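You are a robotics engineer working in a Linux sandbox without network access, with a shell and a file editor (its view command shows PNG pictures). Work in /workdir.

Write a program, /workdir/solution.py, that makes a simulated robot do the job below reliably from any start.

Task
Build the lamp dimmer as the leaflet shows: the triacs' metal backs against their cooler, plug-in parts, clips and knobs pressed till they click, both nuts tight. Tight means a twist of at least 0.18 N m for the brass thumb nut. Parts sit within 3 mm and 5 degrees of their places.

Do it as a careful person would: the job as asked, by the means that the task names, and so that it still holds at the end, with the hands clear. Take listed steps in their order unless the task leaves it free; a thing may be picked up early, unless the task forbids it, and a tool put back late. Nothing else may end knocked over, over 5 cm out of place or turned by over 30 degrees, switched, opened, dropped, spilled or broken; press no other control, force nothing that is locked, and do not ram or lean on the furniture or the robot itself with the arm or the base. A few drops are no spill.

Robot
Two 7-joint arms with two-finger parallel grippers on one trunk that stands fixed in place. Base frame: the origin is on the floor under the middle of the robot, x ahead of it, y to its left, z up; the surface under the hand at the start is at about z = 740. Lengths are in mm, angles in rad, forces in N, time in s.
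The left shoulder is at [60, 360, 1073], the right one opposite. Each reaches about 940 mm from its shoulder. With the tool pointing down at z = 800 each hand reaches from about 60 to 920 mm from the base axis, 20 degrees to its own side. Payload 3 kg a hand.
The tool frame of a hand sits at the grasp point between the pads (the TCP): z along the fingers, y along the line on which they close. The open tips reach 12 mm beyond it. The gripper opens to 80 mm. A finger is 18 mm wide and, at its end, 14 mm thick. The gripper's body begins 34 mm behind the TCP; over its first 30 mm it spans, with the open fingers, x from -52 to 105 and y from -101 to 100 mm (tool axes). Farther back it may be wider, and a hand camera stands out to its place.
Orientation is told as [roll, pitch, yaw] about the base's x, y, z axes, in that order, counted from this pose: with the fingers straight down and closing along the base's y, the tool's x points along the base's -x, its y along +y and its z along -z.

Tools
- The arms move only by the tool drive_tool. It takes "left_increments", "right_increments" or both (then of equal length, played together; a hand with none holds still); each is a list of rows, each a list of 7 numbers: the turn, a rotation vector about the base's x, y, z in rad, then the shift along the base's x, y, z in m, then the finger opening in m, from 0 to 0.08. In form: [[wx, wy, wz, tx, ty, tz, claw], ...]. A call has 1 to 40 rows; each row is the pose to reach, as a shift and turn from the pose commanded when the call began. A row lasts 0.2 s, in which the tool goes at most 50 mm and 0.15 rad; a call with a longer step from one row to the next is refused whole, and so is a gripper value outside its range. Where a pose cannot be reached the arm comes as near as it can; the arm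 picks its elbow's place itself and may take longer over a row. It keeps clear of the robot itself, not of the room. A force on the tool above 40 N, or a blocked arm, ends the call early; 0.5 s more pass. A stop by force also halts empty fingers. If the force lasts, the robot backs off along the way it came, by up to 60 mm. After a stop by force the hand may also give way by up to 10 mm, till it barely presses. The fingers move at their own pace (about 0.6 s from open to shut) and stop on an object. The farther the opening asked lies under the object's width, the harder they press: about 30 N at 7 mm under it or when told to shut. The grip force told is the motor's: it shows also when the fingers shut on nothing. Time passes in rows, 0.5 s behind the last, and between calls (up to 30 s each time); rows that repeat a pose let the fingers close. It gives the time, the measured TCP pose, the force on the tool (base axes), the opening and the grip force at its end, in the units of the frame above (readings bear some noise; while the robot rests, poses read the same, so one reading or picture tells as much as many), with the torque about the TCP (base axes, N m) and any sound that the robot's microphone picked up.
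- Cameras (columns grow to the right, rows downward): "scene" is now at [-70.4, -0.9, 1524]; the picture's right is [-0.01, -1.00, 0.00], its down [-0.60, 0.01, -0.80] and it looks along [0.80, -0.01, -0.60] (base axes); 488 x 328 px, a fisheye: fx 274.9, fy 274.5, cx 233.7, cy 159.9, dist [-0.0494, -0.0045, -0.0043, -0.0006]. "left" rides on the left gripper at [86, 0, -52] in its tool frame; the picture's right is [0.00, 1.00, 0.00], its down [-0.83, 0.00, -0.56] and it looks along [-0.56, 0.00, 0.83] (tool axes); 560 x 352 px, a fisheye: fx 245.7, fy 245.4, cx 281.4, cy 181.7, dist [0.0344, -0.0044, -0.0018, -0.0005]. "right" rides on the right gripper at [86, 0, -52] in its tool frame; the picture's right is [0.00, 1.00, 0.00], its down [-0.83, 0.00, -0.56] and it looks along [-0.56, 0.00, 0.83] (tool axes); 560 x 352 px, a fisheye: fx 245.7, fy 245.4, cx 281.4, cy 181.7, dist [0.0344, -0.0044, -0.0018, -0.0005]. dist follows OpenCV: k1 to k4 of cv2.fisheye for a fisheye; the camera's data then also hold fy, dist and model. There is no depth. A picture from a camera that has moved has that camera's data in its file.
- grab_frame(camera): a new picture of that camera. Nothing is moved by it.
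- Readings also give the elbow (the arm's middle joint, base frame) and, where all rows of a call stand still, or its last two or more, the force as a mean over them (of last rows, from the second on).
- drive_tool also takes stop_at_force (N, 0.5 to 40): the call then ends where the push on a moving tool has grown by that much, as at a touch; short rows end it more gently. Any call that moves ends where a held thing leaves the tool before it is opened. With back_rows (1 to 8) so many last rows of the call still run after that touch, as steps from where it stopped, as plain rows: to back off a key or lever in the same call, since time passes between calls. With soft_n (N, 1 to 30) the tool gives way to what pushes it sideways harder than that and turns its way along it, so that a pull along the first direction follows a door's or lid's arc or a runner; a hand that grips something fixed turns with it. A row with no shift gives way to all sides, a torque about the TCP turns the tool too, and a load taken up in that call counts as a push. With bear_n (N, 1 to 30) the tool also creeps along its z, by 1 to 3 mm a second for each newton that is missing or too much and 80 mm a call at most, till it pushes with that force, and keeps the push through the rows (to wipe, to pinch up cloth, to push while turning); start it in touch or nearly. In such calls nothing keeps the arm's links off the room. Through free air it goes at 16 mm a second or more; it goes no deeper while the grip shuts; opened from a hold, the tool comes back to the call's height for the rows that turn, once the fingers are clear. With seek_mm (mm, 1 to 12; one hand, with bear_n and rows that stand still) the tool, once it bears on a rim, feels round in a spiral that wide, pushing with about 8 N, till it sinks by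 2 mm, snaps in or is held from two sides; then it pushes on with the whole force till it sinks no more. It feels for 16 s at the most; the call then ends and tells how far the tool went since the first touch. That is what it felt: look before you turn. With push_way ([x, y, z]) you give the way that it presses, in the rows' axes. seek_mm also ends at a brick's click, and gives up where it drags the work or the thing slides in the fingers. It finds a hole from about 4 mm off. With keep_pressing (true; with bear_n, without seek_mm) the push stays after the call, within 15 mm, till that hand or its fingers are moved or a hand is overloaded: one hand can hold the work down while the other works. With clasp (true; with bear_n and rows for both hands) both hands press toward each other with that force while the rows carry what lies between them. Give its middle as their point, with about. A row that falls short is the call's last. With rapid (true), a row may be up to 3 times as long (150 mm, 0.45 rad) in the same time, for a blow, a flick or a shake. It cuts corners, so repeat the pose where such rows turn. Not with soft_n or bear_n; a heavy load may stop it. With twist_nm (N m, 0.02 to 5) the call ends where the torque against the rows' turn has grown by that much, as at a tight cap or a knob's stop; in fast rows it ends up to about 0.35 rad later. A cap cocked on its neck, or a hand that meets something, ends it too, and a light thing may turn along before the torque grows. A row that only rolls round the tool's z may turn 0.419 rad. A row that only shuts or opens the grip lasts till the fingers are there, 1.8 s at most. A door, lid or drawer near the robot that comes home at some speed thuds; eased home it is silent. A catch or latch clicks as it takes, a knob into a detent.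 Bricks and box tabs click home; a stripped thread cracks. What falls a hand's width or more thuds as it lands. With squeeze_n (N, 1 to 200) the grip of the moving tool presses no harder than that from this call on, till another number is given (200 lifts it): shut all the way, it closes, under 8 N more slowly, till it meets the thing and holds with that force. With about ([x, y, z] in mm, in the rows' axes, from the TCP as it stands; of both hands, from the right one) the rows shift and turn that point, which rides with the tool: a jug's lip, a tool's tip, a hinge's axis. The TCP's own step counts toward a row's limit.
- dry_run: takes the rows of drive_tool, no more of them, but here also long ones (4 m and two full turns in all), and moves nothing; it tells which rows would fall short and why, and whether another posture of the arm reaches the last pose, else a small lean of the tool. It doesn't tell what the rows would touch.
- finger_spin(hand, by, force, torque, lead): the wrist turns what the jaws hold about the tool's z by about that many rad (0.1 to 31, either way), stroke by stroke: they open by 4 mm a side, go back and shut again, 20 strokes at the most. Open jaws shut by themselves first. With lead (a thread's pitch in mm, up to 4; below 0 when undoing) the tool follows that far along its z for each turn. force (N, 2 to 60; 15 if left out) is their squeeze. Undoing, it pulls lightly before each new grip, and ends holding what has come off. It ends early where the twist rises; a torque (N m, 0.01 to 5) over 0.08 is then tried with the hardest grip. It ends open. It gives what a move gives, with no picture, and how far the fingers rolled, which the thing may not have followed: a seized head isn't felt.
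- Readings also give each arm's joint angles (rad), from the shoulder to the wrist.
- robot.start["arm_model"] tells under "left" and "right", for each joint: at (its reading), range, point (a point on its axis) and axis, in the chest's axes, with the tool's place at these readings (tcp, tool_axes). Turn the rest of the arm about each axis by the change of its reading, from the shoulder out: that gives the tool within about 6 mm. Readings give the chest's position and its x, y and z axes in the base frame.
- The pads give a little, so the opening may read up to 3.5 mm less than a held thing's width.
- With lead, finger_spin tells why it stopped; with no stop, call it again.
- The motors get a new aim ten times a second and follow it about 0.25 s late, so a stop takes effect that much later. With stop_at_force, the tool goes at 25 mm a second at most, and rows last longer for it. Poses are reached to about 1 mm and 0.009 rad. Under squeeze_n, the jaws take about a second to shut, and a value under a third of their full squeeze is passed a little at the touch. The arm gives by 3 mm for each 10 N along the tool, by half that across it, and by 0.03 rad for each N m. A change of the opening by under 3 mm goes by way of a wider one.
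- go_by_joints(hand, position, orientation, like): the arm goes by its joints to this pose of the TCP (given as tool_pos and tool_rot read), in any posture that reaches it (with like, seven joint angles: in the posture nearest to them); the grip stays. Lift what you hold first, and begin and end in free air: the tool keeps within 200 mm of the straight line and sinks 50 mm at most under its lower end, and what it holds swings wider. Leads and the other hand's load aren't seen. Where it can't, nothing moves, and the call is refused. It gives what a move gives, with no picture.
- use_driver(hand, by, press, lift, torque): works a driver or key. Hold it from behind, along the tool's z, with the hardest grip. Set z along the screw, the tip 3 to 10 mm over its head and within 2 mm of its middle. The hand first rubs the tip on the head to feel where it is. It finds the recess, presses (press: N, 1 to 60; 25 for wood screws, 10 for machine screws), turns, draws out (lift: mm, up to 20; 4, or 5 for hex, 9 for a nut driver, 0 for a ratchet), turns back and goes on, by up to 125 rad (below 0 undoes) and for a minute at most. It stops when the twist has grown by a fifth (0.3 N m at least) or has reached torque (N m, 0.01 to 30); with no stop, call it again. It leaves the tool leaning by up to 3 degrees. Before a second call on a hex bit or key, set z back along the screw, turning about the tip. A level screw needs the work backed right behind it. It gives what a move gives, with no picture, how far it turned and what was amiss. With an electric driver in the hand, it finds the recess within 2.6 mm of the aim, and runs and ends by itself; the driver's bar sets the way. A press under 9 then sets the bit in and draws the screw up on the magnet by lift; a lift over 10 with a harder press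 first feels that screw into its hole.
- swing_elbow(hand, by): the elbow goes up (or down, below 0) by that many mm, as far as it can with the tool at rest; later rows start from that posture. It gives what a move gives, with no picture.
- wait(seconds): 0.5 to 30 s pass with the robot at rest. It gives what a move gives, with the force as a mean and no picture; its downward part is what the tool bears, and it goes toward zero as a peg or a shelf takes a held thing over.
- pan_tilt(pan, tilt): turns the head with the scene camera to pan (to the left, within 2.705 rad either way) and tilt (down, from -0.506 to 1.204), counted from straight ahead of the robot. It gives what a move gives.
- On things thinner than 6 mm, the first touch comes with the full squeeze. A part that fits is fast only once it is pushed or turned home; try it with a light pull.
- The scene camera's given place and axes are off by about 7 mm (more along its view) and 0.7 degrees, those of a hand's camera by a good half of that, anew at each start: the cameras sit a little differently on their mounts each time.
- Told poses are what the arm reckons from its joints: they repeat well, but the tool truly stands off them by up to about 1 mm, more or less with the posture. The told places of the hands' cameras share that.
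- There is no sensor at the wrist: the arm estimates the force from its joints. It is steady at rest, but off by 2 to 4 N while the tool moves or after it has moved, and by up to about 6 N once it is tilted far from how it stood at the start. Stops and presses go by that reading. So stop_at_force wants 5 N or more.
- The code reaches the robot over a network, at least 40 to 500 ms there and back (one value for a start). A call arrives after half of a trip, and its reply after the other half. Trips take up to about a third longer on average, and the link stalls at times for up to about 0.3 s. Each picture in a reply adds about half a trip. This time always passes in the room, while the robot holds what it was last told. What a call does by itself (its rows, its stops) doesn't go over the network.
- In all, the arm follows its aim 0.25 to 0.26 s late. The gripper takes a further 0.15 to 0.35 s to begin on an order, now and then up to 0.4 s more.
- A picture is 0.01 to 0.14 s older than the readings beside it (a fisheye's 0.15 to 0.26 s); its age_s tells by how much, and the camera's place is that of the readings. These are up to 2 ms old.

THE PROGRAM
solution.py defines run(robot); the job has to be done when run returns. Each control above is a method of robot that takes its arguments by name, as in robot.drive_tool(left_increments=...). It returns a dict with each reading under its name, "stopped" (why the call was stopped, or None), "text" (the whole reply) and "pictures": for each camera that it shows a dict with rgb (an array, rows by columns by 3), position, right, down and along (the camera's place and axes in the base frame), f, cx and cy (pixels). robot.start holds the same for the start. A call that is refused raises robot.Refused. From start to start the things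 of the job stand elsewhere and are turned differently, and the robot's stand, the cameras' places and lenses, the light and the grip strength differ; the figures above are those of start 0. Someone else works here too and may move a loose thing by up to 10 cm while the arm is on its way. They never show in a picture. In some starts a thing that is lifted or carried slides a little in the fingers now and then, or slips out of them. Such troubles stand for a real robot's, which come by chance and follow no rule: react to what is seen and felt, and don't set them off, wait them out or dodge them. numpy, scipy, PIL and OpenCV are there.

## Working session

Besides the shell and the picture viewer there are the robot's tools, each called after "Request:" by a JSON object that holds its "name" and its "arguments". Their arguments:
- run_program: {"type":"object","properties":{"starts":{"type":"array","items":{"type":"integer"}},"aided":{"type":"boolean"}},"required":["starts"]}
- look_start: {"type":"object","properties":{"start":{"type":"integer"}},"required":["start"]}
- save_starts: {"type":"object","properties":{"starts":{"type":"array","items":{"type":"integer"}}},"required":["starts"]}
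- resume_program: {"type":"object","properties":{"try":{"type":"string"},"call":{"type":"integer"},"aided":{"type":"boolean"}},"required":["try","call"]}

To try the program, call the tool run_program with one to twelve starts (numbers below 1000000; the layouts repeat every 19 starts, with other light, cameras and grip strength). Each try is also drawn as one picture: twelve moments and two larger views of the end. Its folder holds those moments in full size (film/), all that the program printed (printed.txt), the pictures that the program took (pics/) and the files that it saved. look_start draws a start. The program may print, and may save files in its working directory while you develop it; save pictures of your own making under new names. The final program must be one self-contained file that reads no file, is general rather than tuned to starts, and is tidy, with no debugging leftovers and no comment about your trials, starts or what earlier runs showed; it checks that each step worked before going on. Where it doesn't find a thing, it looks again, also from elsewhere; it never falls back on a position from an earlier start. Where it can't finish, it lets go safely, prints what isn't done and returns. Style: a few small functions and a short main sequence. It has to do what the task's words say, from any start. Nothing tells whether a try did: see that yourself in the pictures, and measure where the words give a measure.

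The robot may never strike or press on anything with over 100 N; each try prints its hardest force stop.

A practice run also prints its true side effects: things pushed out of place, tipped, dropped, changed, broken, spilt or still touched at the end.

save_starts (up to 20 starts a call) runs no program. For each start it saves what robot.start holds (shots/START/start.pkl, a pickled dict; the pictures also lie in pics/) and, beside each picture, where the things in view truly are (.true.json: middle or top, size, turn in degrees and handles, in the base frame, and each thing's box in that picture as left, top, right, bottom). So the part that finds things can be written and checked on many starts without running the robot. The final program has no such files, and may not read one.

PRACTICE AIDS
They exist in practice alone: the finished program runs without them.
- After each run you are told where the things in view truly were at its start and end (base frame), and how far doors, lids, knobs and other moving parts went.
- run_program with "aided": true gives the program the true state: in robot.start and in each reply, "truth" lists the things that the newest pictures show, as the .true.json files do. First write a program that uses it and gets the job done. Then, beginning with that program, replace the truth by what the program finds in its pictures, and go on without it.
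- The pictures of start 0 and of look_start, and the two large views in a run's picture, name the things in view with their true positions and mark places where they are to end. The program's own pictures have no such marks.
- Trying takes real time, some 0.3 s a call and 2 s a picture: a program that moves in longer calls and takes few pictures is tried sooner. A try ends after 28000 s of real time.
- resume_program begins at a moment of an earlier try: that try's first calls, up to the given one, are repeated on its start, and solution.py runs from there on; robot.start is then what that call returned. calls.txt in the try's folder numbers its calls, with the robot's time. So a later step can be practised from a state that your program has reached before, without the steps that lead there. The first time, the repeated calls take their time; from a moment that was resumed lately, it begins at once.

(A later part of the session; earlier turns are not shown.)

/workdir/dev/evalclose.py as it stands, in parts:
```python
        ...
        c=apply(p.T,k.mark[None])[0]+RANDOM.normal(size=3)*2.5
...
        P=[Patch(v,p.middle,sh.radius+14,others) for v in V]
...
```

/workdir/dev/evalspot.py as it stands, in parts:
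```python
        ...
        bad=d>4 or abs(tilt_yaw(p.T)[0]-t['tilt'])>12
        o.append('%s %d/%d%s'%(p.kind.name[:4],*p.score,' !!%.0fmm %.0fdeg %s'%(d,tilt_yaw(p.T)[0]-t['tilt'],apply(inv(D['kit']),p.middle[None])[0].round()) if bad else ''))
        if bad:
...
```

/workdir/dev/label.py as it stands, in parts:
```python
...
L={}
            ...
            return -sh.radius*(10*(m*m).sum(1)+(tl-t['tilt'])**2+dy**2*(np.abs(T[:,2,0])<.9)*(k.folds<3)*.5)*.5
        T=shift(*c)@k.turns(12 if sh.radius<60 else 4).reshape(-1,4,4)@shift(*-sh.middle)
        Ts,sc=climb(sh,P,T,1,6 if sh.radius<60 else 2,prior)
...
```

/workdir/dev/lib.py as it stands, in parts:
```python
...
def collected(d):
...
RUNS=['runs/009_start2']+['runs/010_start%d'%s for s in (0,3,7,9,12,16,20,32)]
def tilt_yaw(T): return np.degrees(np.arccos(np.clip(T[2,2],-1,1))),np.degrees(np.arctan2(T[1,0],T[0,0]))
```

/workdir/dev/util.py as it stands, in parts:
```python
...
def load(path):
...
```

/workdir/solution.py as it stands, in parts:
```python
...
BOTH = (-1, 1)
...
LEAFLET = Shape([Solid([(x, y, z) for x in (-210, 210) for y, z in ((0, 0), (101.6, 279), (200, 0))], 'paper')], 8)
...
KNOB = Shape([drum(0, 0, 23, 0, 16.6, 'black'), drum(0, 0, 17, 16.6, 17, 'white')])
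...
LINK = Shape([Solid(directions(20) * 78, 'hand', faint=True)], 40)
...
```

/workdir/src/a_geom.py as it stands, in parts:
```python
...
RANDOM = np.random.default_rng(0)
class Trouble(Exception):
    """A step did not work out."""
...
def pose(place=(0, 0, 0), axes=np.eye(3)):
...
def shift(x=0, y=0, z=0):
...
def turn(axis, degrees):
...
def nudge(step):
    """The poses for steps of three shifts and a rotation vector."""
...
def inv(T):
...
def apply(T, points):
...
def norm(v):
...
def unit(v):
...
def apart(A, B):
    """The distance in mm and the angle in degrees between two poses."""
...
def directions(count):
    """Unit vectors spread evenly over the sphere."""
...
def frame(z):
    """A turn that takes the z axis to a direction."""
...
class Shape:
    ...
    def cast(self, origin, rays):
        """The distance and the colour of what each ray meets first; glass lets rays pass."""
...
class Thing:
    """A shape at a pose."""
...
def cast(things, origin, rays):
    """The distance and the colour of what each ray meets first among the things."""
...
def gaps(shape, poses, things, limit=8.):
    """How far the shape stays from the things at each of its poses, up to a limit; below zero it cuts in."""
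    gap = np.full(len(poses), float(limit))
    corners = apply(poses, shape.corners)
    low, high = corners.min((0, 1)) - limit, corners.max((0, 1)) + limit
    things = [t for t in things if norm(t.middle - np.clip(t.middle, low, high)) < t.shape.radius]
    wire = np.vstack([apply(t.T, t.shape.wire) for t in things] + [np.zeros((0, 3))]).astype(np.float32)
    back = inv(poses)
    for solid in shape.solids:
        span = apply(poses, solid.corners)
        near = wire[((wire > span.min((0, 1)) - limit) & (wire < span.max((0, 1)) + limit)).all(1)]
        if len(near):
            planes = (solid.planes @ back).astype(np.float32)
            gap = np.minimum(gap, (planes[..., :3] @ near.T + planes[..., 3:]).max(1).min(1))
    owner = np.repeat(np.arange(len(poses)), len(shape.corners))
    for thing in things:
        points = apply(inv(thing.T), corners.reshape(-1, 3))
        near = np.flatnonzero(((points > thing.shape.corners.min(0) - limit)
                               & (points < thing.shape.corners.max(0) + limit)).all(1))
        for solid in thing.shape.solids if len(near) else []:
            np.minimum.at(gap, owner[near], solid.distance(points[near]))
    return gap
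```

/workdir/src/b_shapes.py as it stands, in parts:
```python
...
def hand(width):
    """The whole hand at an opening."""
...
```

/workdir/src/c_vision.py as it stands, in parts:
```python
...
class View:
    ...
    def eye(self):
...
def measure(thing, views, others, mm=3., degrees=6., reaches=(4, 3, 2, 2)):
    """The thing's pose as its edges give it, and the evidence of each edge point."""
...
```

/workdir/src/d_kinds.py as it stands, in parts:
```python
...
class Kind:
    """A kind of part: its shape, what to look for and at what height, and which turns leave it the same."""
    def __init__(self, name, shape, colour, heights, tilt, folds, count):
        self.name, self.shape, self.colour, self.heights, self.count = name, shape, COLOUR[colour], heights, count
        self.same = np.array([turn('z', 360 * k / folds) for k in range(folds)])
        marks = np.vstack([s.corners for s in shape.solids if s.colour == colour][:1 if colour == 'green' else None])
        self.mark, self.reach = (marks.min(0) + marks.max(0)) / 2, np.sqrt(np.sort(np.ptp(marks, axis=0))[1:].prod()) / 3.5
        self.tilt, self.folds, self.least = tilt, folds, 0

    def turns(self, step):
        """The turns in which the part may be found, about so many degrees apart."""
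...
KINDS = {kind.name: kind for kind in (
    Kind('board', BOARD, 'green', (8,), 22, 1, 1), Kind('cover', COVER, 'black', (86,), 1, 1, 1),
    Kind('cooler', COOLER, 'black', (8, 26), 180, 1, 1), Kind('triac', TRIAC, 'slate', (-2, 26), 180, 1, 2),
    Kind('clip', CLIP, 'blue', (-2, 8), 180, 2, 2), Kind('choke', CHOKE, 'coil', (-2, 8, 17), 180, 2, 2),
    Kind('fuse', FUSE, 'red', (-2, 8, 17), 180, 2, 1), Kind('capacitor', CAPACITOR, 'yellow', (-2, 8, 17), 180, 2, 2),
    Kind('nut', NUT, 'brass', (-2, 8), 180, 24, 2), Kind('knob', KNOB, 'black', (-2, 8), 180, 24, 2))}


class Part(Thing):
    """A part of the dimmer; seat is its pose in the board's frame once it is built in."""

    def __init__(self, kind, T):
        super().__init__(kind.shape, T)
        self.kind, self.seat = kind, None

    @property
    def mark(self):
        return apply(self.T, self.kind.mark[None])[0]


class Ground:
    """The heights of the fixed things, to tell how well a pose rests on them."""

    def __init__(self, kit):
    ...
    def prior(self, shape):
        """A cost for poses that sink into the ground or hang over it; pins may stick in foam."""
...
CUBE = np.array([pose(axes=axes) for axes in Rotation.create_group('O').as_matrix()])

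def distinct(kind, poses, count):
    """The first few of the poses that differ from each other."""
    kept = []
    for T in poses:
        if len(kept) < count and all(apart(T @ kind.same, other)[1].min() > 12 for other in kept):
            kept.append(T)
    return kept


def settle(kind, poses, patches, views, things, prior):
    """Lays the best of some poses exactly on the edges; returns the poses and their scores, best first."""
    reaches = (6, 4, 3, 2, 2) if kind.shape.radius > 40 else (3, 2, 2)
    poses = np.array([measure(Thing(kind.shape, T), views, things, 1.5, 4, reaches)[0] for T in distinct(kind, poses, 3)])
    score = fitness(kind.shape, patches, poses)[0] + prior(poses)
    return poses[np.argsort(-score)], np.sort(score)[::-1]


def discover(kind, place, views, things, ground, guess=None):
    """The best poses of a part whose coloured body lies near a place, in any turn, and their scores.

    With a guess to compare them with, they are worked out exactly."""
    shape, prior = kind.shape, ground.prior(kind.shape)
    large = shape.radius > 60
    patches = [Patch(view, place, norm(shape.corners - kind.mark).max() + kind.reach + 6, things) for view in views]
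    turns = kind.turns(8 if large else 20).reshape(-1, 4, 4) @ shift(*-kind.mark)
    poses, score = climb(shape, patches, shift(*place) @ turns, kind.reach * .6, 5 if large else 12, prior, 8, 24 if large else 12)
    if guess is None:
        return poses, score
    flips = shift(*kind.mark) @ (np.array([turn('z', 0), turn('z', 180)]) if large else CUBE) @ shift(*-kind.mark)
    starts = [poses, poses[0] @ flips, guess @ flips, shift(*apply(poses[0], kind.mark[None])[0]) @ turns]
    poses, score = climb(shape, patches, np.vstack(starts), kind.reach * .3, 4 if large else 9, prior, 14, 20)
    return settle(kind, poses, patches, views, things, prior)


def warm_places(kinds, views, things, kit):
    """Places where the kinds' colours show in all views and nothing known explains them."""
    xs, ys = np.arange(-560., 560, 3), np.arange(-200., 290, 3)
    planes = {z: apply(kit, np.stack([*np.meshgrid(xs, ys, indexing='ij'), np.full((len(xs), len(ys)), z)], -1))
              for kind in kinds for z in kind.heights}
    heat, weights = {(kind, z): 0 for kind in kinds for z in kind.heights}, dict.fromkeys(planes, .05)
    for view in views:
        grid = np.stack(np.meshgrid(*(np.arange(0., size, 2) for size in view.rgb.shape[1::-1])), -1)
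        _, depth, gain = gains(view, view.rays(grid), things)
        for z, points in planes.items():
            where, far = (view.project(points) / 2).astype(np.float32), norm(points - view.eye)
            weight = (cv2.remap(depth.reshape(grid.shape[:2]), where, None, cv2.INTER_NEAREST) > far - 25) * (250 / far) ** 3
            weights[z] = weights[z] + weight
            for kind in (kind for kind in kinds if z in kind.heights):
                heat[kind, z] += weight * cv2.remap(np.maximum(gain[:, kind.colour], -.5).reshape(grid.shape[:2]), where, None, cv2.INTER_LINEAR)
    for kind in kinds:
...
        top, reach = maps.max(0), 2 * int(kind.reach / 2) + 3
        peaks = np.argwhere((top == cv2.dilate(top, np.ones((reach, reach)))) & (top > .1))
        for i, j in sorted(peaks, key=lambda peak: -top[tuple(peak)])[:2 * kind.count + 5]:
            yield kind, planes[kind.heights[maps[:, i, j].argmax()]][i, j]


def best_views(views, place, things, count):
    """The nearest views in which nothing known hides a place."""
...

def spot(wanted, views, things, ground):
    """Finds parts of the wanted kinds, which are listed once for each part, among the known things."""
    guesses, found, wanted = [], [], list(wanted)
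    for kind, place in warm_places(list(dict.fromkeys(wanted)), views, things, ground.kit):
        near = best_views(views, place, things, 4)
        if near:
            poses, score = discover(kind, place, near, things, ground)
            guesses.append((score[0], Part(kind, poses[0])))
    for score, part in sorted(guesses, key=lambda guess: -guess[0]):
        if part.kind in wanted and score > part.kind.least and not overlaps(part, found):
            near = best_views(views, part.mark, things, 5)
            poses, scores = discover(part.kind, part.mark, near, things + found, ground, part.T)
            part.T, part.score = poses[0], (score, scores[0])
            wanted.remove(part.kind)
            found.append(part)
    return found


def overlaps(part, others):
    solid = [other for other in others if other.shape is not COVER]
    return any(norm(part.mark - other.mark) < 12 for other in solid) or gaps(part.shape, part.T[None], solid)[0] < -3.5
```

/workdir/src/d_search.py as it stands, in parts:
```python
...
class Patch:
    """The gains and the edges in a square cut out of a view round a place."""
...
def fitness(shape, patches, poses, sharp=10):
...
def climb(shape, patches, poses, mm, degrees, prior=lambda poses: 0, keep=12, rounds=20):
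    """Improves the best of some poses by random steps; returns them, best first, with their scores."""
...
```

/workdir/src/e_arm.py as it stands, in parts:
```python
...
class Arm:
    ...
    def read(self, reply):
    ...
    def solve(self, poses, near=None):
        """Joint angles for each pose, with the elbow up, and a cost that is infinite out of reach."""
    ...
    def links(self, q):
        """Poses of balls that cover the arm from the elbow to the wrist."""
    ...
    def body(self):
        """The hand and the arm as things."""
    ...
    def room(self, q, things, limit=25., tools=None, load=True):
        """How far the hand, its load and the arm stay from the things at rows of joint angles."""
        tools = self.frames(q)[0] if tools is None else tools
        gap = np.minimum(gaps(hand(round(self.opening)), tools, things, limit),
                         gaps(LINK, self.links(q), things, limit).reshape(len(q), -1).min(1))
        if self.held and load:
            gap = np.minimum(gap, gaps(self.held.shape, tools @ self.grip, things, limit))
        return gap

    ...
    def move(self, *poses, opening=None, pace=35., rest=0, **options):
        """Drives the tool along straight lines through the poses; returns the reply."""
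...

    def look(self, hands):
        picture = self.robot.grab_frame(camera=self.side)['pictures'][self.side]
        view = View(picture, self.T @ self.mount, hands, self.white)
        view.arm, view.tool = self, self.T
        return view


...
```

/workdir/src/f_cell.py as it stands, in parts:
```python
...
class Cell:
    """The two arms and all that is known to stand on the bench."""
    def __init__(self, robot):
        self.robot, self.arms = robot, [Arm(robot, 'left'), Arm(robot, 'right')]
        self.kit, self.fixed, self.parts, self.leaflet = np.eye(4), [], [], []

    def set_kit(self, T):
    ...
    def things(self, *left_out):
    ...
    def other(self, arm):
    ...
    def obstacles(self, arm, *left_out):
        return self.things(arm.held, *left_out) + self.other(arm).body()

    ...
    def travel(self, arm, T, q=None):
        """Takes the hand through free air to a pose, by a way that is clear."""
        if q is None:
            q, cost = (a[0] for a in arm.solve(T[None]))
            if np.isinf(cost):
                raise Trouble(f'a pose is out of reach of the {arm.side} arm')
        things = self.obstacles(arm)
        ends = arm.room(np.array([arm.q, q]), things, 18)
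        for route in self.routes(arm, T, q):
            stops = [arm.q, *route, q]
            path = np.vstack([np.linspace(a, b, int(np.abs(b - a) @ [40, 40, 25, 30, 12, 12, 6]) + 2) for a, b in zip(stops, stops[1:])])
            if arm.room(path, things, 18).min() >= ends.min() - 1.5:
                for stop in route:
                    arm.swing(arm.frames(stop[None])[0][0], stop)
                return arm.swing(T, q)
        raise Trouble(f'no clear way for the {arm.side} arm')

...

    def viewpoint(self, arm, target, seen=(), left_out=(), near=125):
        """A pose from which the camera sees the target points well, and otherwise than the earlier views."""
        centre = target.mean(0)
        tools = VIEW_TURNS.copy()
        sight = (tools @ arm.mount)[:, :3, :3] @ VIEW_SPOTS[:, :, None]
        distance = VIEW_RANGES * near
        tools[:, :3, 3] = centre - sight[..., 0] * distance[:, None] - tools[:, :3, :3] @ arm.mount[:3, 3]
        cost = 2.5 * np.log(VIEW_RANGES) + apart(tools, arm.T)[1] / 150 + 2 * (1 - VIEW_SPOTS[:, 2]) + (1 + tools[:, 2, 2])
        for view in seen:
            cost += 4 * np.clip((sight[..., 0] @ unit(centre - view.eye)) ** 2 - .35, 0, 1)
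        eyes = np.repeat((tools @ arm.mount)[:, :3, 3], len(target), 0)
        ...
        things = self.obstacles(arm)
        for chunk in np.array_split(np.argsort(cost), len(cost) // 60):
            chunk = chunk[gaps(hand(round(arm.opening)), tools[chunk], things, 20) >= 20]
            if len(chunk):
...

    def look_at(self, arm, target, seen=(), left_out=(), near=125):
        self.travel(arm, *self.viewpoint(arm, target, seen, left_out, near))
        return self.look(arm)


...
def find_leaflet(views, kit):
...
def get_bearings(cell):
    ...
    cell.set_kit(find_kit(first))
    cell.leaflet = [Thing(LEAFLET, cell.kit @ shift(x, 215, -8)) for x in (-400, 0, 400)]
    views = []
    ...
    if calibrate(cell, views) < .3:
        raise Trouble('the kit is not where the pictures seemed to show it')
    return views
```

```bash
cd /workdir; export OMP_NUM_THREADS=1 OPENBLAS_NUM_THREADS=1
python3 - <<'E'
p='src/d_kinds.py'; s=open(p).read()
a=s.index("def distinct"); b=s.index("def warm_places")
s=s[:a]+'''def settle(kind, poses, patches, views, things, prior):
    """Lays the first few different poses exactly on the edges; returns them as parts, best first."""
    parts = []
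    for _ in range(3):
        if len(poses):
            T, evidence = measure(Thing(kind.shape, poses[0]), views, things, 1.5, 4, (6, 4, 3, 2, 2) if kind.shape.radius > 40 else (3, 2, 2))
            poses = poses[apart(poses[:, None] @ kind.same, poses[0])[1].min(1) > 15]
            part, (gain, area) = Part(kind, T), fitness(kind.shape, patches, T[None])[:, 0]
            part.score, part.colour_fit, part.edge_fit = gain + prior(T[None])[0], gain / (area + 20), evidence.sum() / (len(evidence) + 10)
            parts.append(part)
    parts.sort(key=lambda part: -part.score)
    return parts[:1] + [part for part in parts if apart(part.T @ kind.same, parts[0].T)[1].min() > 25]


def scan(kind, place, views, things, prior):
    """Rough poses, in any turn, of a part whose coloured body lies near a place; also their scores and the patches."""
    large = kind.shape.radius > 60
    patches = [Patch(view, place, norm(kind.shape.corners - kind.mark).max() + kind.reach + 6, things) for view in views]
    return *climb(kind.shape, patches, shift(*place) @ kind.turns, kind.reach * .6, 5 if large else 12, prior, 8, 24 if large else 12), patches


def discover(guess, views, things, prior):
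    """The likely poses of a part that lies near a guess, in any turn, as parts."""
    kind, large = guess.kind, guess.shape.radius > 60
    poses, _, patches = scan(kind, guess.mark, views, things, prior)
    flips = shift(*kind.mark) @ (np.array([turn('z', 0), turn('z', 180)]) if large else CUBE) @ shift(*-kind.mark)
    starts = [poses, poses[0] @ flips, guess.T @ flips, shift(*Part(kind, poses[0]).mark) @ kind.turns]
    poses, _ = climb(kind.shape, patches, np.vstack(starts), kind.reach * .3, 4 if large else 9, prior, 14, 20, spare=kind.flip)
    return settle(kind, poses, patches, views, things, prior)


'''+s[b:]
a=s.index("def spot"); b=s.index("def overlaps")
s=s[:a]+'''def spot(wanted, views, things, ground):
    """Finds parts of the wanted kinds, which are listed once for each part, among the known things."""
    guesses, found, wanted = [], [], list(wanted)
    for kind, place in warm_places(list(dict.fromkeys(wanted)), views, things, ground.kit):
        near = best_views(views, place, things, 5)
        if near:
            poses, score, _ = scan(kind, place, near, things, ground.prior(kind.shape))
            guesses.append((score[0], Part(kind, poses[0]), near))
    for score, part, near in sorted(guesses, key=lambda guess: -guess[0]):
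        if part.kind in wanted and score > 100 and not overlaps(part, found):
            part = discover(part, near, things + found, ground.prior(part.shape))[0]
            if part.edge_fit > EDGE and part.colour_fit > 1 and not overlaps(part, found):
                wanted.remove(part.kind)
                found.append(part)
    return found


EDGE = 0


'''+s[b:]
s=s.replace(", spare=kind.flip","")
a=s.index("        self.tilt, self.folds"); b=s.index("KINDS = ")
s=s[:a]+'''        step = 8 if shape.radius > 60 else 20
        ups = np.vstack([[0, 0, 1], directions(41000 // step ** 2)])
        ups, self.folds = np.array([frame(up) for up in ups[ups[:, 2] >= np.cos(np.radians(tilt))]]), folds
        self.turns = (ups[:, None] @ [turn('z', a) for a in range(0, 360 // folds, step)]).reshape(-1, 4, 4) @ shift(*-self.mark)


'''+s[b:]
s=s.replace("self.kind, self.seat = kind, None","self.kind, self.seat, self.score, self.colour_fit, self.edge_fit = kind, None, 0, 0, 0")
open(p,'w').write(s)
p='dev/evalspot.py'; s=open(p).read(); s=s.replace("'%s %d/%d%s'%(p.kind.name[:4],*p.score,","'%s %.1f/%.2f%s'%(p.kind.name[:3],p.colour_fit,p.edge_fit,"); open(p,'w').write(s)
p='dev/evalclose.py'; s=open(p).read(); s=s.replace("Ts,sc=discover(k,c,V,others,G,shift(*c)); M=Ts[0]","Q=discover(Part(k,shift(*(c-k.mark))),V,others,G.prior(sh)); M=Q[0].T; sc=np.array([q.score for q in Q])"); open(p,'w').write(s)
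p='dev/label.py'; s=open(p).read(); s=s.replace("k.turns(12 if sh.radius<60 else 4).reshape(-1,4,4)@shift(*-sh.middle)","k.turns@shift(*(k.mark-sh.middle))"); open(p,'w').write(s)
E
python3 dev/evalspot.py 9 v
```

```text
009_start2 16 14s boa 2.0/0.51, coo 2.8/0.49, cov 1.9/0.62, cho 2.7/0.60, nut 3.0/0.59, cho 2.5/0.66, cap 3.0/0.63, nut 2.6/0.58, fus 2.6/0.70, kno 2.2/0.79, kno 2.0/0.68, cap 2.2/0.64, cli 2.2/0.46, tri 2.1/0.19 !!215mm 94deg [249.  96.   5.], tri 1.4/0.15 !!218mm 92deg [310.  76.   7.], cli 1.6/0.46
010_start0 16 12s boa 1.8/0.63, coo 3.1/0.61, cov 2.2/0.64, cho 3.0/0.73, cap 3.3/0.65, nut 3.1/0.63, cho 2.5/0.68, nut 3.2/0.70, cap 2.4/0.66, kno 2.5/0.82, kno 2.3/0.81, fus 1.8/0.79, cli 2.5/0.65, cli 2.4/0.64, tri 2.0/0.80, tri 1.7/0.26 !!266mm 90deg [351. 107.   4.]
010_start3 16 12s boa 2.4/0.60, coo 2.9/0.58, cov 2.1/0.59, cho 2.8/0.65, cho 2.6/0.57, cap 3.4/0.71, nut 3.0/0.68, nut 3.1/0.61, cap 2.9/0.67, fus 2.6/0.71, kno 2.3/0.80, kno 2.1/0.83, tri 2.5/0.64 !!400mm 99deg [150. 285.   3.], cli 2.1/0.54, cli 2.1/0.57, tri 1.6/0.69
010_start7 16 15s boa 2.1/0.51, coo 3.0/0.53, cov 2.4/0.55, cho 2.9/0.61, nut 3.2/0.59 !!2mm 14deg [ 337. -184.   -1.], cho 2.8/0.71, cap 3.1/0.67, nut 2.8/0.62, cap 2.7/0.68, fus 2.6/0.77, kno 2.2/0.80, kno 2.0/0.79, cli 2.5/0.49, cli 2.1/0.49, tri 1.6/0.22 !!198mm 103deg [279.  69.   6.], tri 1.6/0.36 !!198mm 76deg [289.  64.   5.]
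010_start9 16 14s boa 2.2/0.65, coo 3.2/0.65, cov 1.9/0.59, cho 2.6/0.71, cap 3.2/0.74, nut 2.9/0.69, nut 3.2/0.72, kno 2.5/0.82, cap 2.7/0.65, kno 2.2/0.77, cho 2.0/0.63, fus 2.2/0.81, cli 2.5/0.61, tri 2.3/0.36 !!206mm 81deg [290.  73.   7.], tri 2.2/0.35 !!238mm 80deg [285. 108.   7.], cli 2.4/0.58
010_start12 16 15s boa 2.3/0.58, coo 3.1/0.58, cov 1.8/0.60, cho 2.7/0.64, nut 3.5/0.70, cap 2.7/0.62, nut 2.7/0.68, cap 2.6/0.67, cho 2.5/0.66, fus 2.7/0.72, kno 2.5/0.76, kno 2.2/0.74, cli 2.4/0.68, cli 2.2/0.62, tri 2.5/0.34 !!138mm 94deg [274.   4.   8.], tri 2.7/0.76
010_start16 16 15s boa 2.2/0.61, coo 3.0/0.59, cov 1.6/0.64, cap 3.1/0.68, cho 2.7/0.64, nut 2.9/0.72, nut 2.7/0.64, cho 2.4/0.69, fus 2.9/0.71, cap 2.4/0.70, kno 2.3/0.75, kno 2.0/0.73, cli 2.5/0.66, cli 2.4/0.69, tri 2.9/0.80, tri 2.6/0.82
010_start20 16 16s boa 1.8/0.59, coo 2.9/0.61, cov 2.3/0.64, cho 3.1/0.65, cho 2.9/0.73, nut 3.3/0.62, nut 3.1/0.72, cap 2.8/0.69, cap 3.0/0.73, kno 2.5/0.84, fus 2.4/0.81, kno 2.6/0.83, cli 2.5/0.61, cli 2.1/0.66, tri 1.7/0.32 !!187mm 106deg [308.  40.   6.], tri 1.9/0.20 !!162mm 101deg [242.  43.   5.]
010_start32 16 15s boa 1.8/0.57, coo 2.9/0.62, cov 1.7/0.66, cho 3.1/0.71, cap 3.2/0.72, nut 3.5/0.71, nut 3.0/0.71, cho 2.4/0.70, fus 3.0/0.70, kno 2.1/0.81, kno 2.0/0.79, cap 1.6/0.59, cli 2.2/0.52, tri 1.8/0.27 !!200mm 85deg [255.  78.   4.], tri 1.8/0.16 !!197mm 90deg [277.  69.  10.], cli 2.2/0.51
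```

```bash
cd /workdir; export OMP_NUM_THREADS=1 OPENBLAS_NUM_THREADS=1
python3 - <<'E'
p='src/d_kinds.py'; s=open(p).read()
s=s.replace("EDGE = 0\n\n\n","").replace("part.edge_fit > EDGE and part.colour_fit > 1 and not overlaps(part, found)","part.is_there and not overlaps(part, found)")
s=s.replace('''        return apply(self.T, self.kind.mark[None])[0]
''','''        return apply(self.T, self.kind.mark[None])[0]

    @property
    def is_there(self):
        return self.edge_fit > .38 and self.colour_fit > 1
''')
s=s.replace('''    for kind in kinds:
        maps = np.array([cv2.GaussianBlur(heat[kind, z] / weights[z], None, kind.reach / 4) for z in kind.heights])''','''    sky = points.reshape(-1, 3) + [0, 0, 400 - z]
    roof = 400 - cast(things, sky, np.tile([0., 0, -1], (len(sky), 1)))[0].reshape(len(xs), len(ys))
    for kind in kinds:
        maps = np.array([cv2.GaussianBlur(heat[kind, z] / weights[z], None, kind.reach / 4) * (roof < z + 5) for z in kind.heights])''')
s=s.replace('''def scan(kind''','''def track(part, views, things, mm=2., degrees=6., axes=None):
    """The part where the views show it, near where it was; the spreads may differ along some axes."""
    patches = [Patch(view, part.middle, part.shape.radius + 3 * np.max(mm) + 4, things) for view in views]
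    centre = pose(part.middle, np.eye(3) if axes is None else axes[:3, :3])
    spread = np.r_[np.ones(3) * mm, np.ones(3) * np.radians(degrees)]

    def prior(poses):
        change = inv(centre) @ poses @ inv(part.T) @ centre
        step = np.c_[change[:, :3, 3], Rotation.from_matrix(change[:, :3, :3]).as_rotvec()]
        return -part.shape.radius * np.log1p((step / spread) ** 2 / 2).sum(1)

    starts = centre @ nudge(RANDOM.normal(size=(400, 6)) * spread * np.linspace(0, 1.5, 400)[:, None]) @ inv(centre) @ part.T
    poses, _ = climb(part.shape, patches, starts, np.max(mm) / 2, np.max(degrees) / 2, prior, 5, 14)
    return settle(part.kind, poses, patches, views, things, prior)[0]


def scan(kind''')
open(p,'w').write(s)
p='src/e_arm.py'; s=open(p).read()
s=s.replace("gaps(hand(round(self.opening)), tools, things, limit)","gaps(hand(round(self.width)), tools, things, limit)")
s=s.replace('''    def look(self, hands):''','''    def steer(self, T, **options):
        """Goes straight to a pose and takes up what the arm falls short of it."""
        for _ in range(3):
            self.move(T @ inv(self.T) @ self.aim, pace=15, rest=1, **options)
            mm, degrees = apart(self.T, T)
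            if self.reply['stopped'] or mm < .2 and degrees < .3:
                break
        return self.reply

    def look(self, hands):''')
open(p,'w').write(s)
p='src/f_cell.py'; s=open(p).read()
s=s.replace("hand(round(arm.opening))","hand(round(arm.width))")
s=s.replace("        self.kit, self.fixed, self.parts, self.leaflet = np.eye(4), [], [], []","        self.kit, self.fixed, self.parts, self.leaflet, self.ground, self.reserved = np.eye(4), [], [], [], None, []")
s=s.replace("self.things(arm.held, *left_out) + self.other(arm).body()","self.things(arm.held, *left_out) + self.other(arm).body()")
s=s.replace("def viewpoint(self, arm, target, seen=(), left_out=(), near=125):","def viewpoint(self, arm, target, seen=(), left_out=(), near=125, avoid=()):").replace("        things = self.obstacles(arm)\n        for chunk","        things = self.obstacles(arm) + list(avoid)\n        for chunk")
s=s.replace("def look_at(self, arm, target, seen=(), left_out=(), near=125):\n        self.travel(arm, *self.viewpoint(arm, target, seen, left_out, near))","def look_at(self, arm, target, *details, **more):\n        self.travel(arm, *self.viewpoint(arm, target, *details, **more))")
s=s.replace(", self.ground, self.reserved = np.eye(4), [], [], [], None, []",", self.ground = np.eye(4), [], [], [], None")
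s=s.replace("cell.kit @ shift(x, 215, -8)","cell.kit @ shift(x, 180, -8)")
s=s.replace("""seemed to show it')
    return views""","""seemed to show it')
    cell.leaflet, cell.ground = [Thing(LEAFLET, find_leaflet(views, cell.kit))], Ground(cell.kit)
    return views""")
open(p,'w').write(s)
E
cat > src/g_grips.py <<'E'


# ---------------------------------------------------------------- choosing grips

def across(axis, middle, size, turned=np.eye(4), cost=0.):
    """A block of a part that the fingers can take across one of its axes."""
    T = {'x': turn('z', -90), 'y': np.eye(4), 'z': turn('x', 90)}[axis]
    return shift(*middle) @ turned @ T, np.abs(T[:3, :3].T @ size), cost


HOLDS = dict(
    board=[across('y', (0, -11, 4.6), (60, 10.3, 9))]
    + [hold for s in BOTH for hold in (across('x', (58 * s, -4, 4.6), (12.3, 27, 9)), across('y', (22 * s, 26, 7), (21, 9.2, 14)))],
    cover=[across('y', (0, 7, 88), (66, 12, 10))],
    cooler=[across('y', (0, 0, 23), (20, 24, 16)), across('x', (0, 2, 23), (19.5, 20, 16), cost=.5), across('z', (0, -10.5, 25), (90, 3, 20))]
    + [hold for s in BOTH for hold in (across('x', (42 * s, 1.5, 7), (8, 21, 14)), across('y', (40 * s, 0, 23), (12, 24, 16)),
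                                       across('y', (42 * s, 1.5, 7), (8, 21, 14)), across('x', (39.6 * s, 2, 23), (12.8, 20, 16)))],
    triac=[across(axis, (0, 0, 10.5), (16, 5, 21)) for axis in 'xy'],
    clip=[across(axis, (0, 0, 20.3), (14, 5.3, 10)) for axis in 'xy'] + [across('x', (0, 0, 8), (14, 12, 14), cost=2)],
    choke=[across('x', (0, 0, 16), (11, 21, 21)), across('y', (0, 0, 1.6), (15, 28, 3))]
    + [across('y', (0, 0, 16), (10, 25, 7), turn('x', a)) for a in range(-45, 46, 15)],
    fuse=[across(axis, (0, 0, 9), (24, 10, 18)) for axis in 'xyz'],
    capacitor=[across(axis, (0, 0, 9.5), (26, 10, 19)) for axis in 'xyz'],
    nut=[across('y', (0, 0, 10), (7, 26, 10), turn('z', a)) for a in range(0, 180, 15)],
    knob=[across('y', (0, 0, 8.5), (7, 23, 17), turn('z', a)) for a in range(0, 180, 15)])


@functools.lru_cache(maxsize=None)
def grips(kind):
    """The ways to hold a kind of part: the tool's poses in its frame, the widths, and how poor each hold is."""
    rows = []
    for H, (a, width, b), extra in HOLDS[kind.name]:
        face = np.stack(np.meshgrid(np.arange(.5 - a / 2, a / 2), 0, np.arange(.5 - b / 2, b / 2)), -1).reshape(-1, 3)
        for angle in range(0, 360, 10):
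            T = H @ turn('y', angle)
            (x, _, z), weight = apply(turn('y', -angle), face).T, apply(inv(T), kind.mark[None] * [1, 1, 1])[0]
            for aside in np.arange(-int(x.max() / 4), int(x.max() / 4) + 1) * 4.:
                under = np.abs(x - aside) < 8.3
                for depth in (5, 7, 9, 12, 16):
                    tips = z[under].min() + depth
                    touch = np.c_[x, z][under & (z < tips - 1) & (z > tips - 17)]
                    if len(touch) > 20 and tips < z.max() + 9:
                        lever = norm(np.r_[touch.mean(0), 0] - weight[[0, 2, 1]]) / np.sqrt(kind.shape.radius)
                        cost = extra + 4 / norm(touch.std(0)) + 40 / len(touch) + .3 * lever + abs(aside - touch[:, 0].mean()) / 12
                        rows += [(T @ shift(aside, 0, tips - 12.1) @ turn('z', flip), round(width), cost) for flip in (0, 180)]
    G, width, cost = (np.array(column) for column in zip(*rows))
    free = clearance(G[:, None] @ [shift(z=-back) for back in (0, 10)], width + 3, [Thing(kind.shape, np.eye(4))]) > .6
    return G[free], width[free], cost[free]


def clearance(paths, openings, things, limit=5.):
    """The least gap between the things and the hand along each path of tool poses."""
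    gap = np.full(len(paths), limit)
    for opening, step in itertools.product(np.unique(openings), range(paths.shape[1])):
        rows = np.flatnonzero((openings == opening) & (gap > 0))
        rows = rows[np.argsort(paths[rows, step, :3, 1] @ [1, .6, .3] + paths[rows, step, :3, 0] @ [.5, .3, .1])]
        for chunk in np.array_split(rows, len(rows) // 24 + 1) if len(rows) else []:
            gap[chunk] = np.minimum(gap[chunk], gaps(hand(int(opening)), paths[chunk, step], things, limit))
    return gap


def tilt(tools):
    return np.degrees(np.arccos(np.clip(-tools[..., 2, 2], -1, 1)))


def usable(cell, part, T, spare, lifts, most_tilt):
    """For each arm and each grip of the part at a pose: a cost, infinite where the hand is hindered."""
    G, width, cost = grips(part.kind)
    tools, things = T @ G, cell.things(part)
    cost = np.where(tilt(tools) <= most_tilt, cost + (tilt(tools) / most_tilt) ** 2 * 1.5, np.inf)
    cost[apply(tools, hand(20).corners)[..., 2].min(1) < cell.kit[2, 3] - 7.5] = np.inf
    rows = np.flatnonzero(np.isfinite(cost))
    paths = np.concatenate([tools[rows, None] @ [shift(z=-back) for back in (0, 15, 35, 60)],
                            [shift(z=up) for up in lifts] @ tools[rows, None]], 1)
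    gap = clearance(paths, width[rows] + spare, things)
    cost[rows] += np.where(gap > .7, 2 / np.maximum(gap, .7) - .4, np.inf)
    rows, costs = np.flatnonzero(np.isfinite(cost)), {}
    for arm in cell.arms:
        costs[arm] = np.full(len(G), np.inf)
        if len(rows):
            q, strain = arm.solve(tools[rows])
            strain += arm.solve(shift(z=max(lifts)) @ tools[rows], q)[1]
            hindered = gaps(LINK, arm.links(q), things, 12).reshape(len(q), -1).min(1) < 12
            costs[arm][rows] = np.where(hindered, np.inf, cost[rows] + strain / 4)
    return costs
E
cat > /tmp/a.py <<'E'
exec(open('/workdir/dev/lib.py').read())
for k in KINDS.values():
    t=time.time(); G,w,c=grips(k); print(k.name,len(G),dict(zip(*[a.tolist() for a in np.unique(w,return_counts=True)])),c.min().round(2),np.median(c).round(2),'%.1fs'%(time.time()-t))
E
python3 /tmp/a.py
```

```text
board 784 {9: 346, 10: 354, 12: 84} 1.37 2.72 1.6s
cover 1594 {12: 1594} 1.11 2.16 0.4s
cooler 9678 {8: 1244, 13: 1808, 20: 2878, 21: 520, 24: 3228} 1.01 3.28 2.3s
triac 3018 {5: 1866, 16: 1152} 0.8 2.27 0.3s
clip 2258 {5: 188, 14: 2070} 1.94 3.78 0.3s
choke 3038 {11: 1142, 25: 1248, 28: 648} 0.96 2.71 0.9s
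fuse 3784 {10: 2152, 18: 104, 24: 1528} 0.89 2.25 0.5s
capacitor 4086 {10: 2232, 19: 318, 26: 1536} 0.92 2.25 0.5s
nut 11376 {26: 11376} 1.91 2.31 1.5s
knob 16008 {23: 16008} 1.11 2.5 1.9s
```

```bash
cd /workdir; export OMP_NUM_THREADS=1 OPENBLAS_NUM_THREADS=1
python3 - <<'E'
p='src/g_grips.py'; s=open(p).read()
s=s.replace("""    nut=[across('y', (0, 0, 10), (7, 26, 10), turn('z', a)) for a in range(0, 180, 15)],
    knob=[across('y', (0, 0, 8.5), (7, 23, 17), turn('z', a)) for a in range(0, 180, 15)])""","""    nut=[across('y', (0, 0, 10), (7, 26, 10))],
    knob=[across('y', (0, 0, 8.5), (7, 23, 17))])""")
s=s.replace("for flip in (0, 180)]","for flip in flips]").replace("        for angle in range(0, 360, 10):\n            T = H","        flips = (0, 180) if kind.folds == 1 or H[2, 1] > .9 else (0,)\n        for angle in range(0, 360, 10):\n            T = H").replace("kind.mark[None] * [1, 1, 1]","kind.mark[None]")
s=s.replace("""    clip=[across(axis, (0, 0, 20.3), (14, 5.3, 10)) for axis in 'xy'] + [across('x', (0, 0, 8), (14, 12, 14), cost=2)],""","""    clip=[across(axis, (0, 0, 20.3), (14, 5.3, 10)) for axis in 'xy'] + [across('x', (0, 0, 8), (14, 12, 14), cost=3)],""")
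s=s[:s.index("def usable")]+'''def options(cell, part, T, spare, lifts, most_tilt, favoured=0):
    """The usable grips of a part at a pose: for each arm a table of costs, by the part's like turns and by grip."""
    G, width, cost = grips(part.kind)
    tools, things = (T @ part.kind.same[:, None] @ G).reshape(-1, 4, 4), cell.things(part)
    shape, width = (len(part.kind.same), len(G)), np.tile(width, len(part.kind.same))
    cost = np.where(tilt(tools) <= most_tilt, np.tile(cost, shape[0]) + (tilt(tools) / most_tilt) ** 2 * 1.5, np.inf)
    cost[apply(tools, hand(20).corners)[..., 2].min(1) < cell.kit[2, 3] - 7.5] = np.inf
    rows = np.argsort((cost.reshape(shape) - favoured).ravel() + RANDOM.random(len(cost)))[:min(np.isfinite(cost).sum(), 700)]
    paths = np.concatenate([tools[rows, None] @ [shift(z=-back) for back in (0, 15, 35, 60)],
                            [shift(z=up) for up in lifts] @ tools[rows, None]], 1)
    gap = clearance(paths, width[rows] + spare, things)
    rows, cost, tables = rows[gap > .7], (cost[rows] + 2 / np.maximum(gap, .7) - .4)[gap > .7], {}
    for arm in cell.arms:
        table = np.full(len(tools), np.inf)
        if len(rows):
            q, strain = arm.solve(tools[rows])
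            strain += arm.solve(shift(z=max(lifts)) @ tools[rows], q)[1]
            hindered = gaps(LINK, arm.links(q), things, 12).reshape(len(q), -1).min(1) < 12
            table[rows] = np.where(hindered, np.inf, cost + strain / 4)
        tables[arm] = table.reshape(shape)
    return tables


class Grip:
    """An arm, the pose of its tool in the part's frame, and the part's width there."""

    def __init__(self, arm, G, width, cost=0., seat=None):
        self.arm, self.G, self.width, self.cost, self.seat = arm, G, width, cost, seat


def second_grip(kind, first, arm, table, seat, like=None):
    """The best grip with which an arm can take the part from the first hand and seat it, or None."""
    G, width, _ = grips(kind)
    turns, rows = np.indices(table.shape).reshape(2, -1)
    tools = kind.same[turns] @ G[rows]
    cost = table.min(0)[rows] + (0 if like is None else apart(tools, like)[1] / 15)
    cost[tools[:, :3, 2] @ first.G[:3, 2] > -.1] = np.inf
    keep = np.argsort(cost)[:min(np.isfinite(cost).sum(), 150)]
    backs = np.array([shift(z=-back) for back in (0, 20, 45)])
    gap = clearance(tools[keep, None] @ backs, width[rows[keep]] + 8, [Thing(hand(int(first.width)), first.G)], 8)
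    for k in keep[gap > 1.5][np.argsort((cost[keep] + 8 / np.maximum(gap, 1))[gap > 1.5])][:8]:
        if gaps(hand(int(first.width) + 8), first.G @ backs, [Thing(hand(int(width[rows[k]])), tools[k])]).min() > 1.5:
            final = seat @ kind.same[table[:, rows[k]].argmin()] @ inv(kind.same[turns[k]])
            return Grip(arm, tools[k], width[rows[k]], cost[k] + 8 / gap[keep == k][0], final)


def meeting(cell, first, second):
    """The part's pose over the front of the mat at which both arms can hold it, with their joint angles, or None."""
    left, right = (grip.G[:3, 2] for grip in sorted((first, second), key=lambda grip: -grip.arm.sign))
    y = unit(right - left)
    x = unit(np.cross(y, -(left + right) + [.001, .002, .003]))
    upright = inv(pose(axes=np.c_[x, y, np.cross(x, y)]))
    poses = np.array([pose(apply(cell.kit, np.array([[0, -110., 215]]))[0]) @ turn('zxy', (0, 0, 0)) @ turn('z', yaw) @ turn('x', roll) @ turn('y', pitch) @ upright
                      for yaw in (-35, 0, 35) for roll in (-20, 0, 20) for pitch in range(0, 360, 30)])
    cost, angles = np.zeros(len(poses)), []
    for grip in first, second:
        q, strain = grip.arm.solve(poses @ grip.G)
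        cost += strain + grip.arm.solve(poses @ grip.G @ shift(z=-70), q)[1] + tilt(poses @ grip.G) / 45
        angles.append(q)
    for k in np.argsort(cost)[:min(np.isfinite(cost).sum(), 25)]:
        (a, b), (qa, qb) = (first.arm, second.arm), (q[k:k + 1] for q in angles)
        things = cell.things(a.held)
        if min(a.room(qa, things + [Thing(LINK, T) for T in b.links(qb)], load=False)[0],
               b.room(qb, things + [Thing(LINK, T) for T in a.links(qa)], load=False)[0]) >= 15:
            return poses[k], qa[0], qb[0]


def plan(cell, part, seat):
    """The grip that takes a part and, if that one cannot seat it, the other hand's grip; also the costs at the seat."""
    G, width, _ = grips(part.kind)
    same = part.kind.same
    places = options(cell, part, seat, 4, (15, max(40, part.kind.high)), 35)
    picks = options(cell, part, part.T, 8, (30, 70), 55, 2 * np.isfinite(np.minimum(*places.values()).min(0)))
    plans = []
    for arm in cell.arms:
        total = picks[arm].min(0) + places[arm].min(0)
        k = total.argmin()
        turned = same[picks[arm][:, k].argmin()]
        plans.append((total[k], Grip(arm, turned @ G[k], width[k], seat=seat @ same[places[arm][:, k].argmin()] @ inv(turned)), None))
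    firsts = sorted(((table[i, k], Grip(arm, same[i] @ G[k], width[k])) for arm, table in picks.items()
                     for i, k in np.argwhere(np.isfinite(table))), key=lambda first: first[0])
    tried, least = [], min(table.min() for table in places.values()) + 3
    for cost, first in firsts:
        if cost + least + 1 > min(plan[0] for plan in plans) or len(tried) > 50:
            break
        if not any(old.arm is first.arm and np.all(np.less(apart(old.G, first.G), (6, 8))) for old in tried):
            tried.append(first)
            second = second_grip(part.kind, first, cell.other(first.arm), places[cell.other(first.arm)], seat)
            if second and cost + second.cost + 2 < min(plan[0] for plan in plans) and meeting(cell, first, second):
                plans.append((cost + second.cost + 2, first, second))
    cost, first, second = min(plans, key=lambda plan: plan[0])
    if np.isinf(cost):
        raise Trouble(f'no grip found for the {part.kind.name}')
    first.cost = cost
    return first, second, places
'''
s=s.replace(" @ turn('zxy', (0, 0, 0))","")
open(p,'w').write(s)
p='src/d_kinds.py'; s=open(p).read()
s=s.replace("180, 24, 2), Kind('knob', KNOB, 'black', (-2, 8), 180, 24, 2))}","180, 18, 2), Kind('knob', KNOB, 'black', (-2, 8), 180, 18, 2))}")
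s=s.replace("class Part(Thing):","""for name, entry, high, seats in (
        ('board', 68, 100, [(0, 0, 0)]), ('triac', 12, 70, [(22 * s, 26, 14) for s in BOTH]), ('cooler', 21, 90, [(0, 41.3, 0)]),
        ('clip', 14, 60, [(22 * s, 27.7, 21.2) for s in BOTH]), ('choke', 8, 70, [(58 * s, -4, 9.1) for s in BOTH]),
        ('fuse', 8, 70, [(0, -43, 9.1)]), ('capacitor', 8, 70, [(21 * s, -11, 9.1) for s in BOTH]), ('cover', 17, 105, [(0, 0, -9.8)]),
        ('nut', 8, 50, [(85 * s, 0, 58.2) for s in BOTH]), ('knob', 12, 50, [(40 * s, -43, 61) for s in BOTH])):
    KINDS[name].entry, KINDS[name].high, KINDS[name].seats = entry, high, seats
ORDER = 'board triac cooler clip choke fuse capacitor cover nut knob'.split()


class Part(Thing):""")
open(p,'w').write(s)
E
cat > dev/evalplan.py <<'E'
exec(open('/workdir/dev/lib.py').read())
class R: pass
for r in RUNS[int(sys.argv[1]):int(sys.argv[2])]:
    D=collected(r); rob=R(); rob.start=pickle.load(open(r+'/record.pkl','rb'))[0]; cell=Cell(rob); cell.set_kit(D['kit']); cell.ground=Ground(cell.kit)
    cell.leaflet=[Thing(LEAFLET,find_leaflet(D['survey'],cell.kit))]
    if not os.path.exists(r+'/parts.pkl'):
        for names in (('board','cover','cooler'),('triac','clip','choke','fuse','capacitor','nut','knob')):
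            cell.parts+=spot([KINDS[n] for n in names for _ in range(KINDS[n].count)],D['survey'],cell.things(),cell.ground)
        for p in cell.parts:
            for t,V in D['close']:
                if len(V)>1 and norm(p.middle-t['centre'])<12: p.T=discover(p,V,cell.things(p),cell.ground.prior(p.shape))[0].T
        pickle.dump([(p.kind.name,p.T) for p in cell.parts],open(r+'/parts.pkl','wb'))
    cell.parts=[Part(KINDS[n],T) for n,T in pickle.load(open(r+'/parts.pkl','rb'))]
    print(r,len(cell.parts))
    for n in ORDER:
        for p,s in zip([p for p in cell.parts if p.kind.name==n],KINDS[n].seats):
            seat=cell.kit@shift(z=21.6)@shift(*s); t=time.time()
            try:
                a,b,pl=plan(cell,p,seat); e=b or a
                txt='%.1f %s w%d tilt %.0f'%(a.cost,a.arm.side[0],a.width,tilt(p.T@a.G))+(' -> %s w%d'%(b.arm.side[0],b.width) if b else '')+' place tilt %.0f %s'%(tilt(e.seat@e.G),e.G[:3,3].round())
            except Trouble as e: txt='FAIL'
            print('  %-9s tilt %3.0f %s %.1fs'%(n,tilt_yaw(p.T)[0],txt,time.time()-t),flush=True); p.T=seat
E
python3 dev/evalplan.py 0 2 > /tmp/p1.txt & python3 dev/evalplan.py 2 3; wait; cat /tmp/p1.txt
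```

```text
bash:  2941 Killed                     python3 dev/evalplan.py 2 3
bash:  2940 Killed                     python3 dev/evalplan.py 0 2 > /tmp/p1.txt
```

```bash
cd /workdir; export OMP_NUM_THREADS=1 OPENBLAS_NUM_THREADS=1
python3 - <<'E'
p='src/a_geom.py'; s=open(p).read()
a=s.index("    for solid in shape.solids:\n        span = apply"); b=s.index("    owner = np.repeat")
s=s[:a]+'''    for solid in shape.solids if len(wire) else []:
        span = apply(poses, solid.corners)
        lows, highs = span.min(1) - limit, span.max(1) + limit
        near = wire[((wire > lows.min(0)) & (wire < highs.max(0))).all(1)]
        if len(near):
            rows = np.flatnonzero(((highs > near.min(0)) & (lows < near.max(0))).all(1))
            rows = rows[cKDTree((lows + highs)[rows]).indices] if len(rows) > 16 else rows
            for chunk in np.split(rows, range(16, len(rows), 16)) if len(rows) else []:
                points = near[((near > lows[chunk].min(0)) & (near < highs[chunk].max(0))).all(1)]
                planes = (solid.planes @ back[chunk]).astype(np.float32)
                gap[chunk] = np.minimum(gap[chunk], (planes[..., :3] @ points.T + planes[..., 3:]).max(1).min(1, initial=limit))
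'''+s[b:]
open(p,'w').write(s)
p='src/g_grips.py'; s=open(p).read()
s=s.replace('''        rows = rows[np.argsort(paths[rows, step, :3, 1] @ [1, .6, .3] + paths[rows, step, :3, 0] @ [.5, .3, .1])]
        for chunk in np.array_split(rows, len(rows) // 24 + 1) if len(rows) else []:
            gap[chunk] = np.minimum(gap[chunk], gaps(hand(int(opening)), paths[chunk, step], things, limit))
''','''        if len(rows):
            gap[rows] = np.minimum(gap[rows], gaps(hand(int(opening)), paths[rows, step], things, limit))
''').replace("np.full(len(paths), limit)","np.full(len(paths), float(limit))")
open(p,'w').write(s)
E
python3 dev/evalplan.py 0 2 > /tmp/p1.txt & python3 dev/evalplan.py 2 3; wait; cat /tmp/p1.txt
```

```text
runs/010_start3 16
  board     tilt   0 4.6 r w10 tilt 10 place tilt 10 [  2. -11.  15.] 2.8s
  triac     tilt  99 FAIL 0.7s
  triac     tilt   0 2.7 r w5 tilt 10 place tilt 10 [-1.  0. 18.] 1.2s
  cooler    tilt   0 2.6 l w24 tilt 0 place tilt 0 [-0.  0. 27.] 3.6s
  clip      tilt   1 4.8 l w5 tilt 1 place tilt 0 [-0.  0. 30.] 1.1s
  clip      tilt   2 4.7 l w5 tilt 2 place tilt 0 [-0.  0. 30.] 0.7s
  choke     tilt  95 FAIL 1.1s
  choke     tilt  91 12.4 r w28 tilt 9 -> l w25 place tilt 10 [ 2. -0. 27.] 1.0s
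  fuse      tilt  90 9.7 l w18 tilt 20 -> r w24 place tilt 30 [-0.  6. 12.] 1.3s
  capacitor tilt  91 8.7 r w26 tilt 19 -> l w10 place tilt 10 [-2.  0. 20.] 1.7s
  capacitor tilt 109 8.8 l w26 tilt 1 -> r w10 place tilt 10 [-2.  0. 20.] 0.9s
  cover     tilt   1 2.8 l w12 tilt 10 place tilt 10 [ 0.  7. 90.] 1.6s
  nut       tilt  10 5.5 r w26 tilt 10 place tilt 0 [-0. -0. 18.] 0.9s
  nut       tilt   9 5.0 l w26 tilt 9 place tilt 0 [-0.  0. 18.] 0.9s
  knob      tilt   1 4.2 l w23 tilt 10 place tilt 10 [-1.  1. 17.] 1.1s
  knob      tilt   2 3.8 l w23 tilt 2 place tilt 0 [ 0. -0. 17.] 1.5s
runs/009_start2 14
  board     tilt  17 4.4 r w10 tilt 20 place tilt 10 [ -2. -11.  15.] 2.7s
  cooler    tilt  65 5.6 r w20 tilt 45 place tilt 20 [-0.  4. 29.] 3.5s
  clip      tilt   1 7.1 r w14 tilt 9 place tilt 10 [ 0. -1. 28.] 0.9s
  clip      tilt   0 4.7 r w5 tilt 0 place tilt 0 [-0.  0. 30.] 1.0s
  choke     tilt  96 FAIL 0.8s
  choke     tilt  95 FAIL 0.6s
  fuse      tilt  90 12.5 l w24 tilt 10 -> r w24 place tilt 30 [ 0. -8. 23.] 1.0s
  capacitor tilt  59 12.5 l w26 tilt 12 -> r w26 place tilt 30 [ 0. -9. 24.] 1.2s
  capacitor tilt 180 7.7 l w26 tilt 0 -> r w10 place tilt 10 [-3.  0. 25.] 1.5s
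  cover     tilt   0 2.6 l w12 tilt 0 place tilt 0 [-0.  7. 93.] 1.6s
  nut       tilt   0 4.8 r w26 tilt 0 place tilt 0 [-0.  0. 18.] 1.1s
  nut       tilt   1 4.7 r w26 tilt 1 place tilt 0 [-0. -0. 18.] 0.9s
  knob      tilt   1 3.8 l w23 tilt 1 place tilt 0 [-0. -0. 17.] 1.3s
  knob      tilt   0 3.8 l w23 tilt 0 place tilt 0 [-0.  0. 13.] 0.9s
runs/010_start0 16
  board     tilt   0 4.2 r w10 tilt 10 place tilt 10 [ -2. -11.  15.] 0.9s
  triac     tilt   0 2.8 r w5 tilt 10 place tilt 10 [ 1.  0. 18.] 1.5s
  triac     tilt   0 2.7 r w5 tilt 10 place tilt 10 [-1.  0. 18.] 1.1s
  cooler    tilt  90 8.6 r w13 tilt 10 -> l w13 place tilt 0 [-40.   2.  31.] 1.7s
  clip      tilt   1 4.7 r w5 tilt 1 place tilt 0 [-0.  0. 30.] 0.6s
  clip      tilt   1 4.7 r w5 tilt 1 place tilt 0 [ 0. -0. 30.] 0.7s
  choke     tilt  96 FAIL 0.3s
  choke     tilt  95 FAIL 0.5s
  fuse      tilt  90 9.5 l w18 tilt 20 -> r w24 place tilt 30 [-0.  6. 12.] 0.6s
  capacitor tilt  91 10.6 l w26 tilt 1 -> r w26 place tilt 10 [ 0. -1. 27.] 1.5s
  capacitor tilt  91 14.9 l w19 tilt 51 -> r w10 place tilt 20 [16.  0. 17.] 0.6s
  cover     tilt   1 2.8 l w12 tilt 1 place tilt 0 [-0.  7. 93.] 1.4s
  nut       tilt   1 4.8 r w26 tilt 1 place tilt 0 [ 0. -0. 18.] 1.2s
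  nut       tilt  10 5.4 r w26 tilt 10 place tilt 0 [-0.  0. 18.] 1.1s
  knob      tilt   1 3.8 l w23 tilt 1 place tilt 0 [-0. -0. 17.] 1.2s
  knob      tilt   0 3.8 l w23 tilt 0 place tilt 0 [ 0. -0. 17.] 1.1s
```

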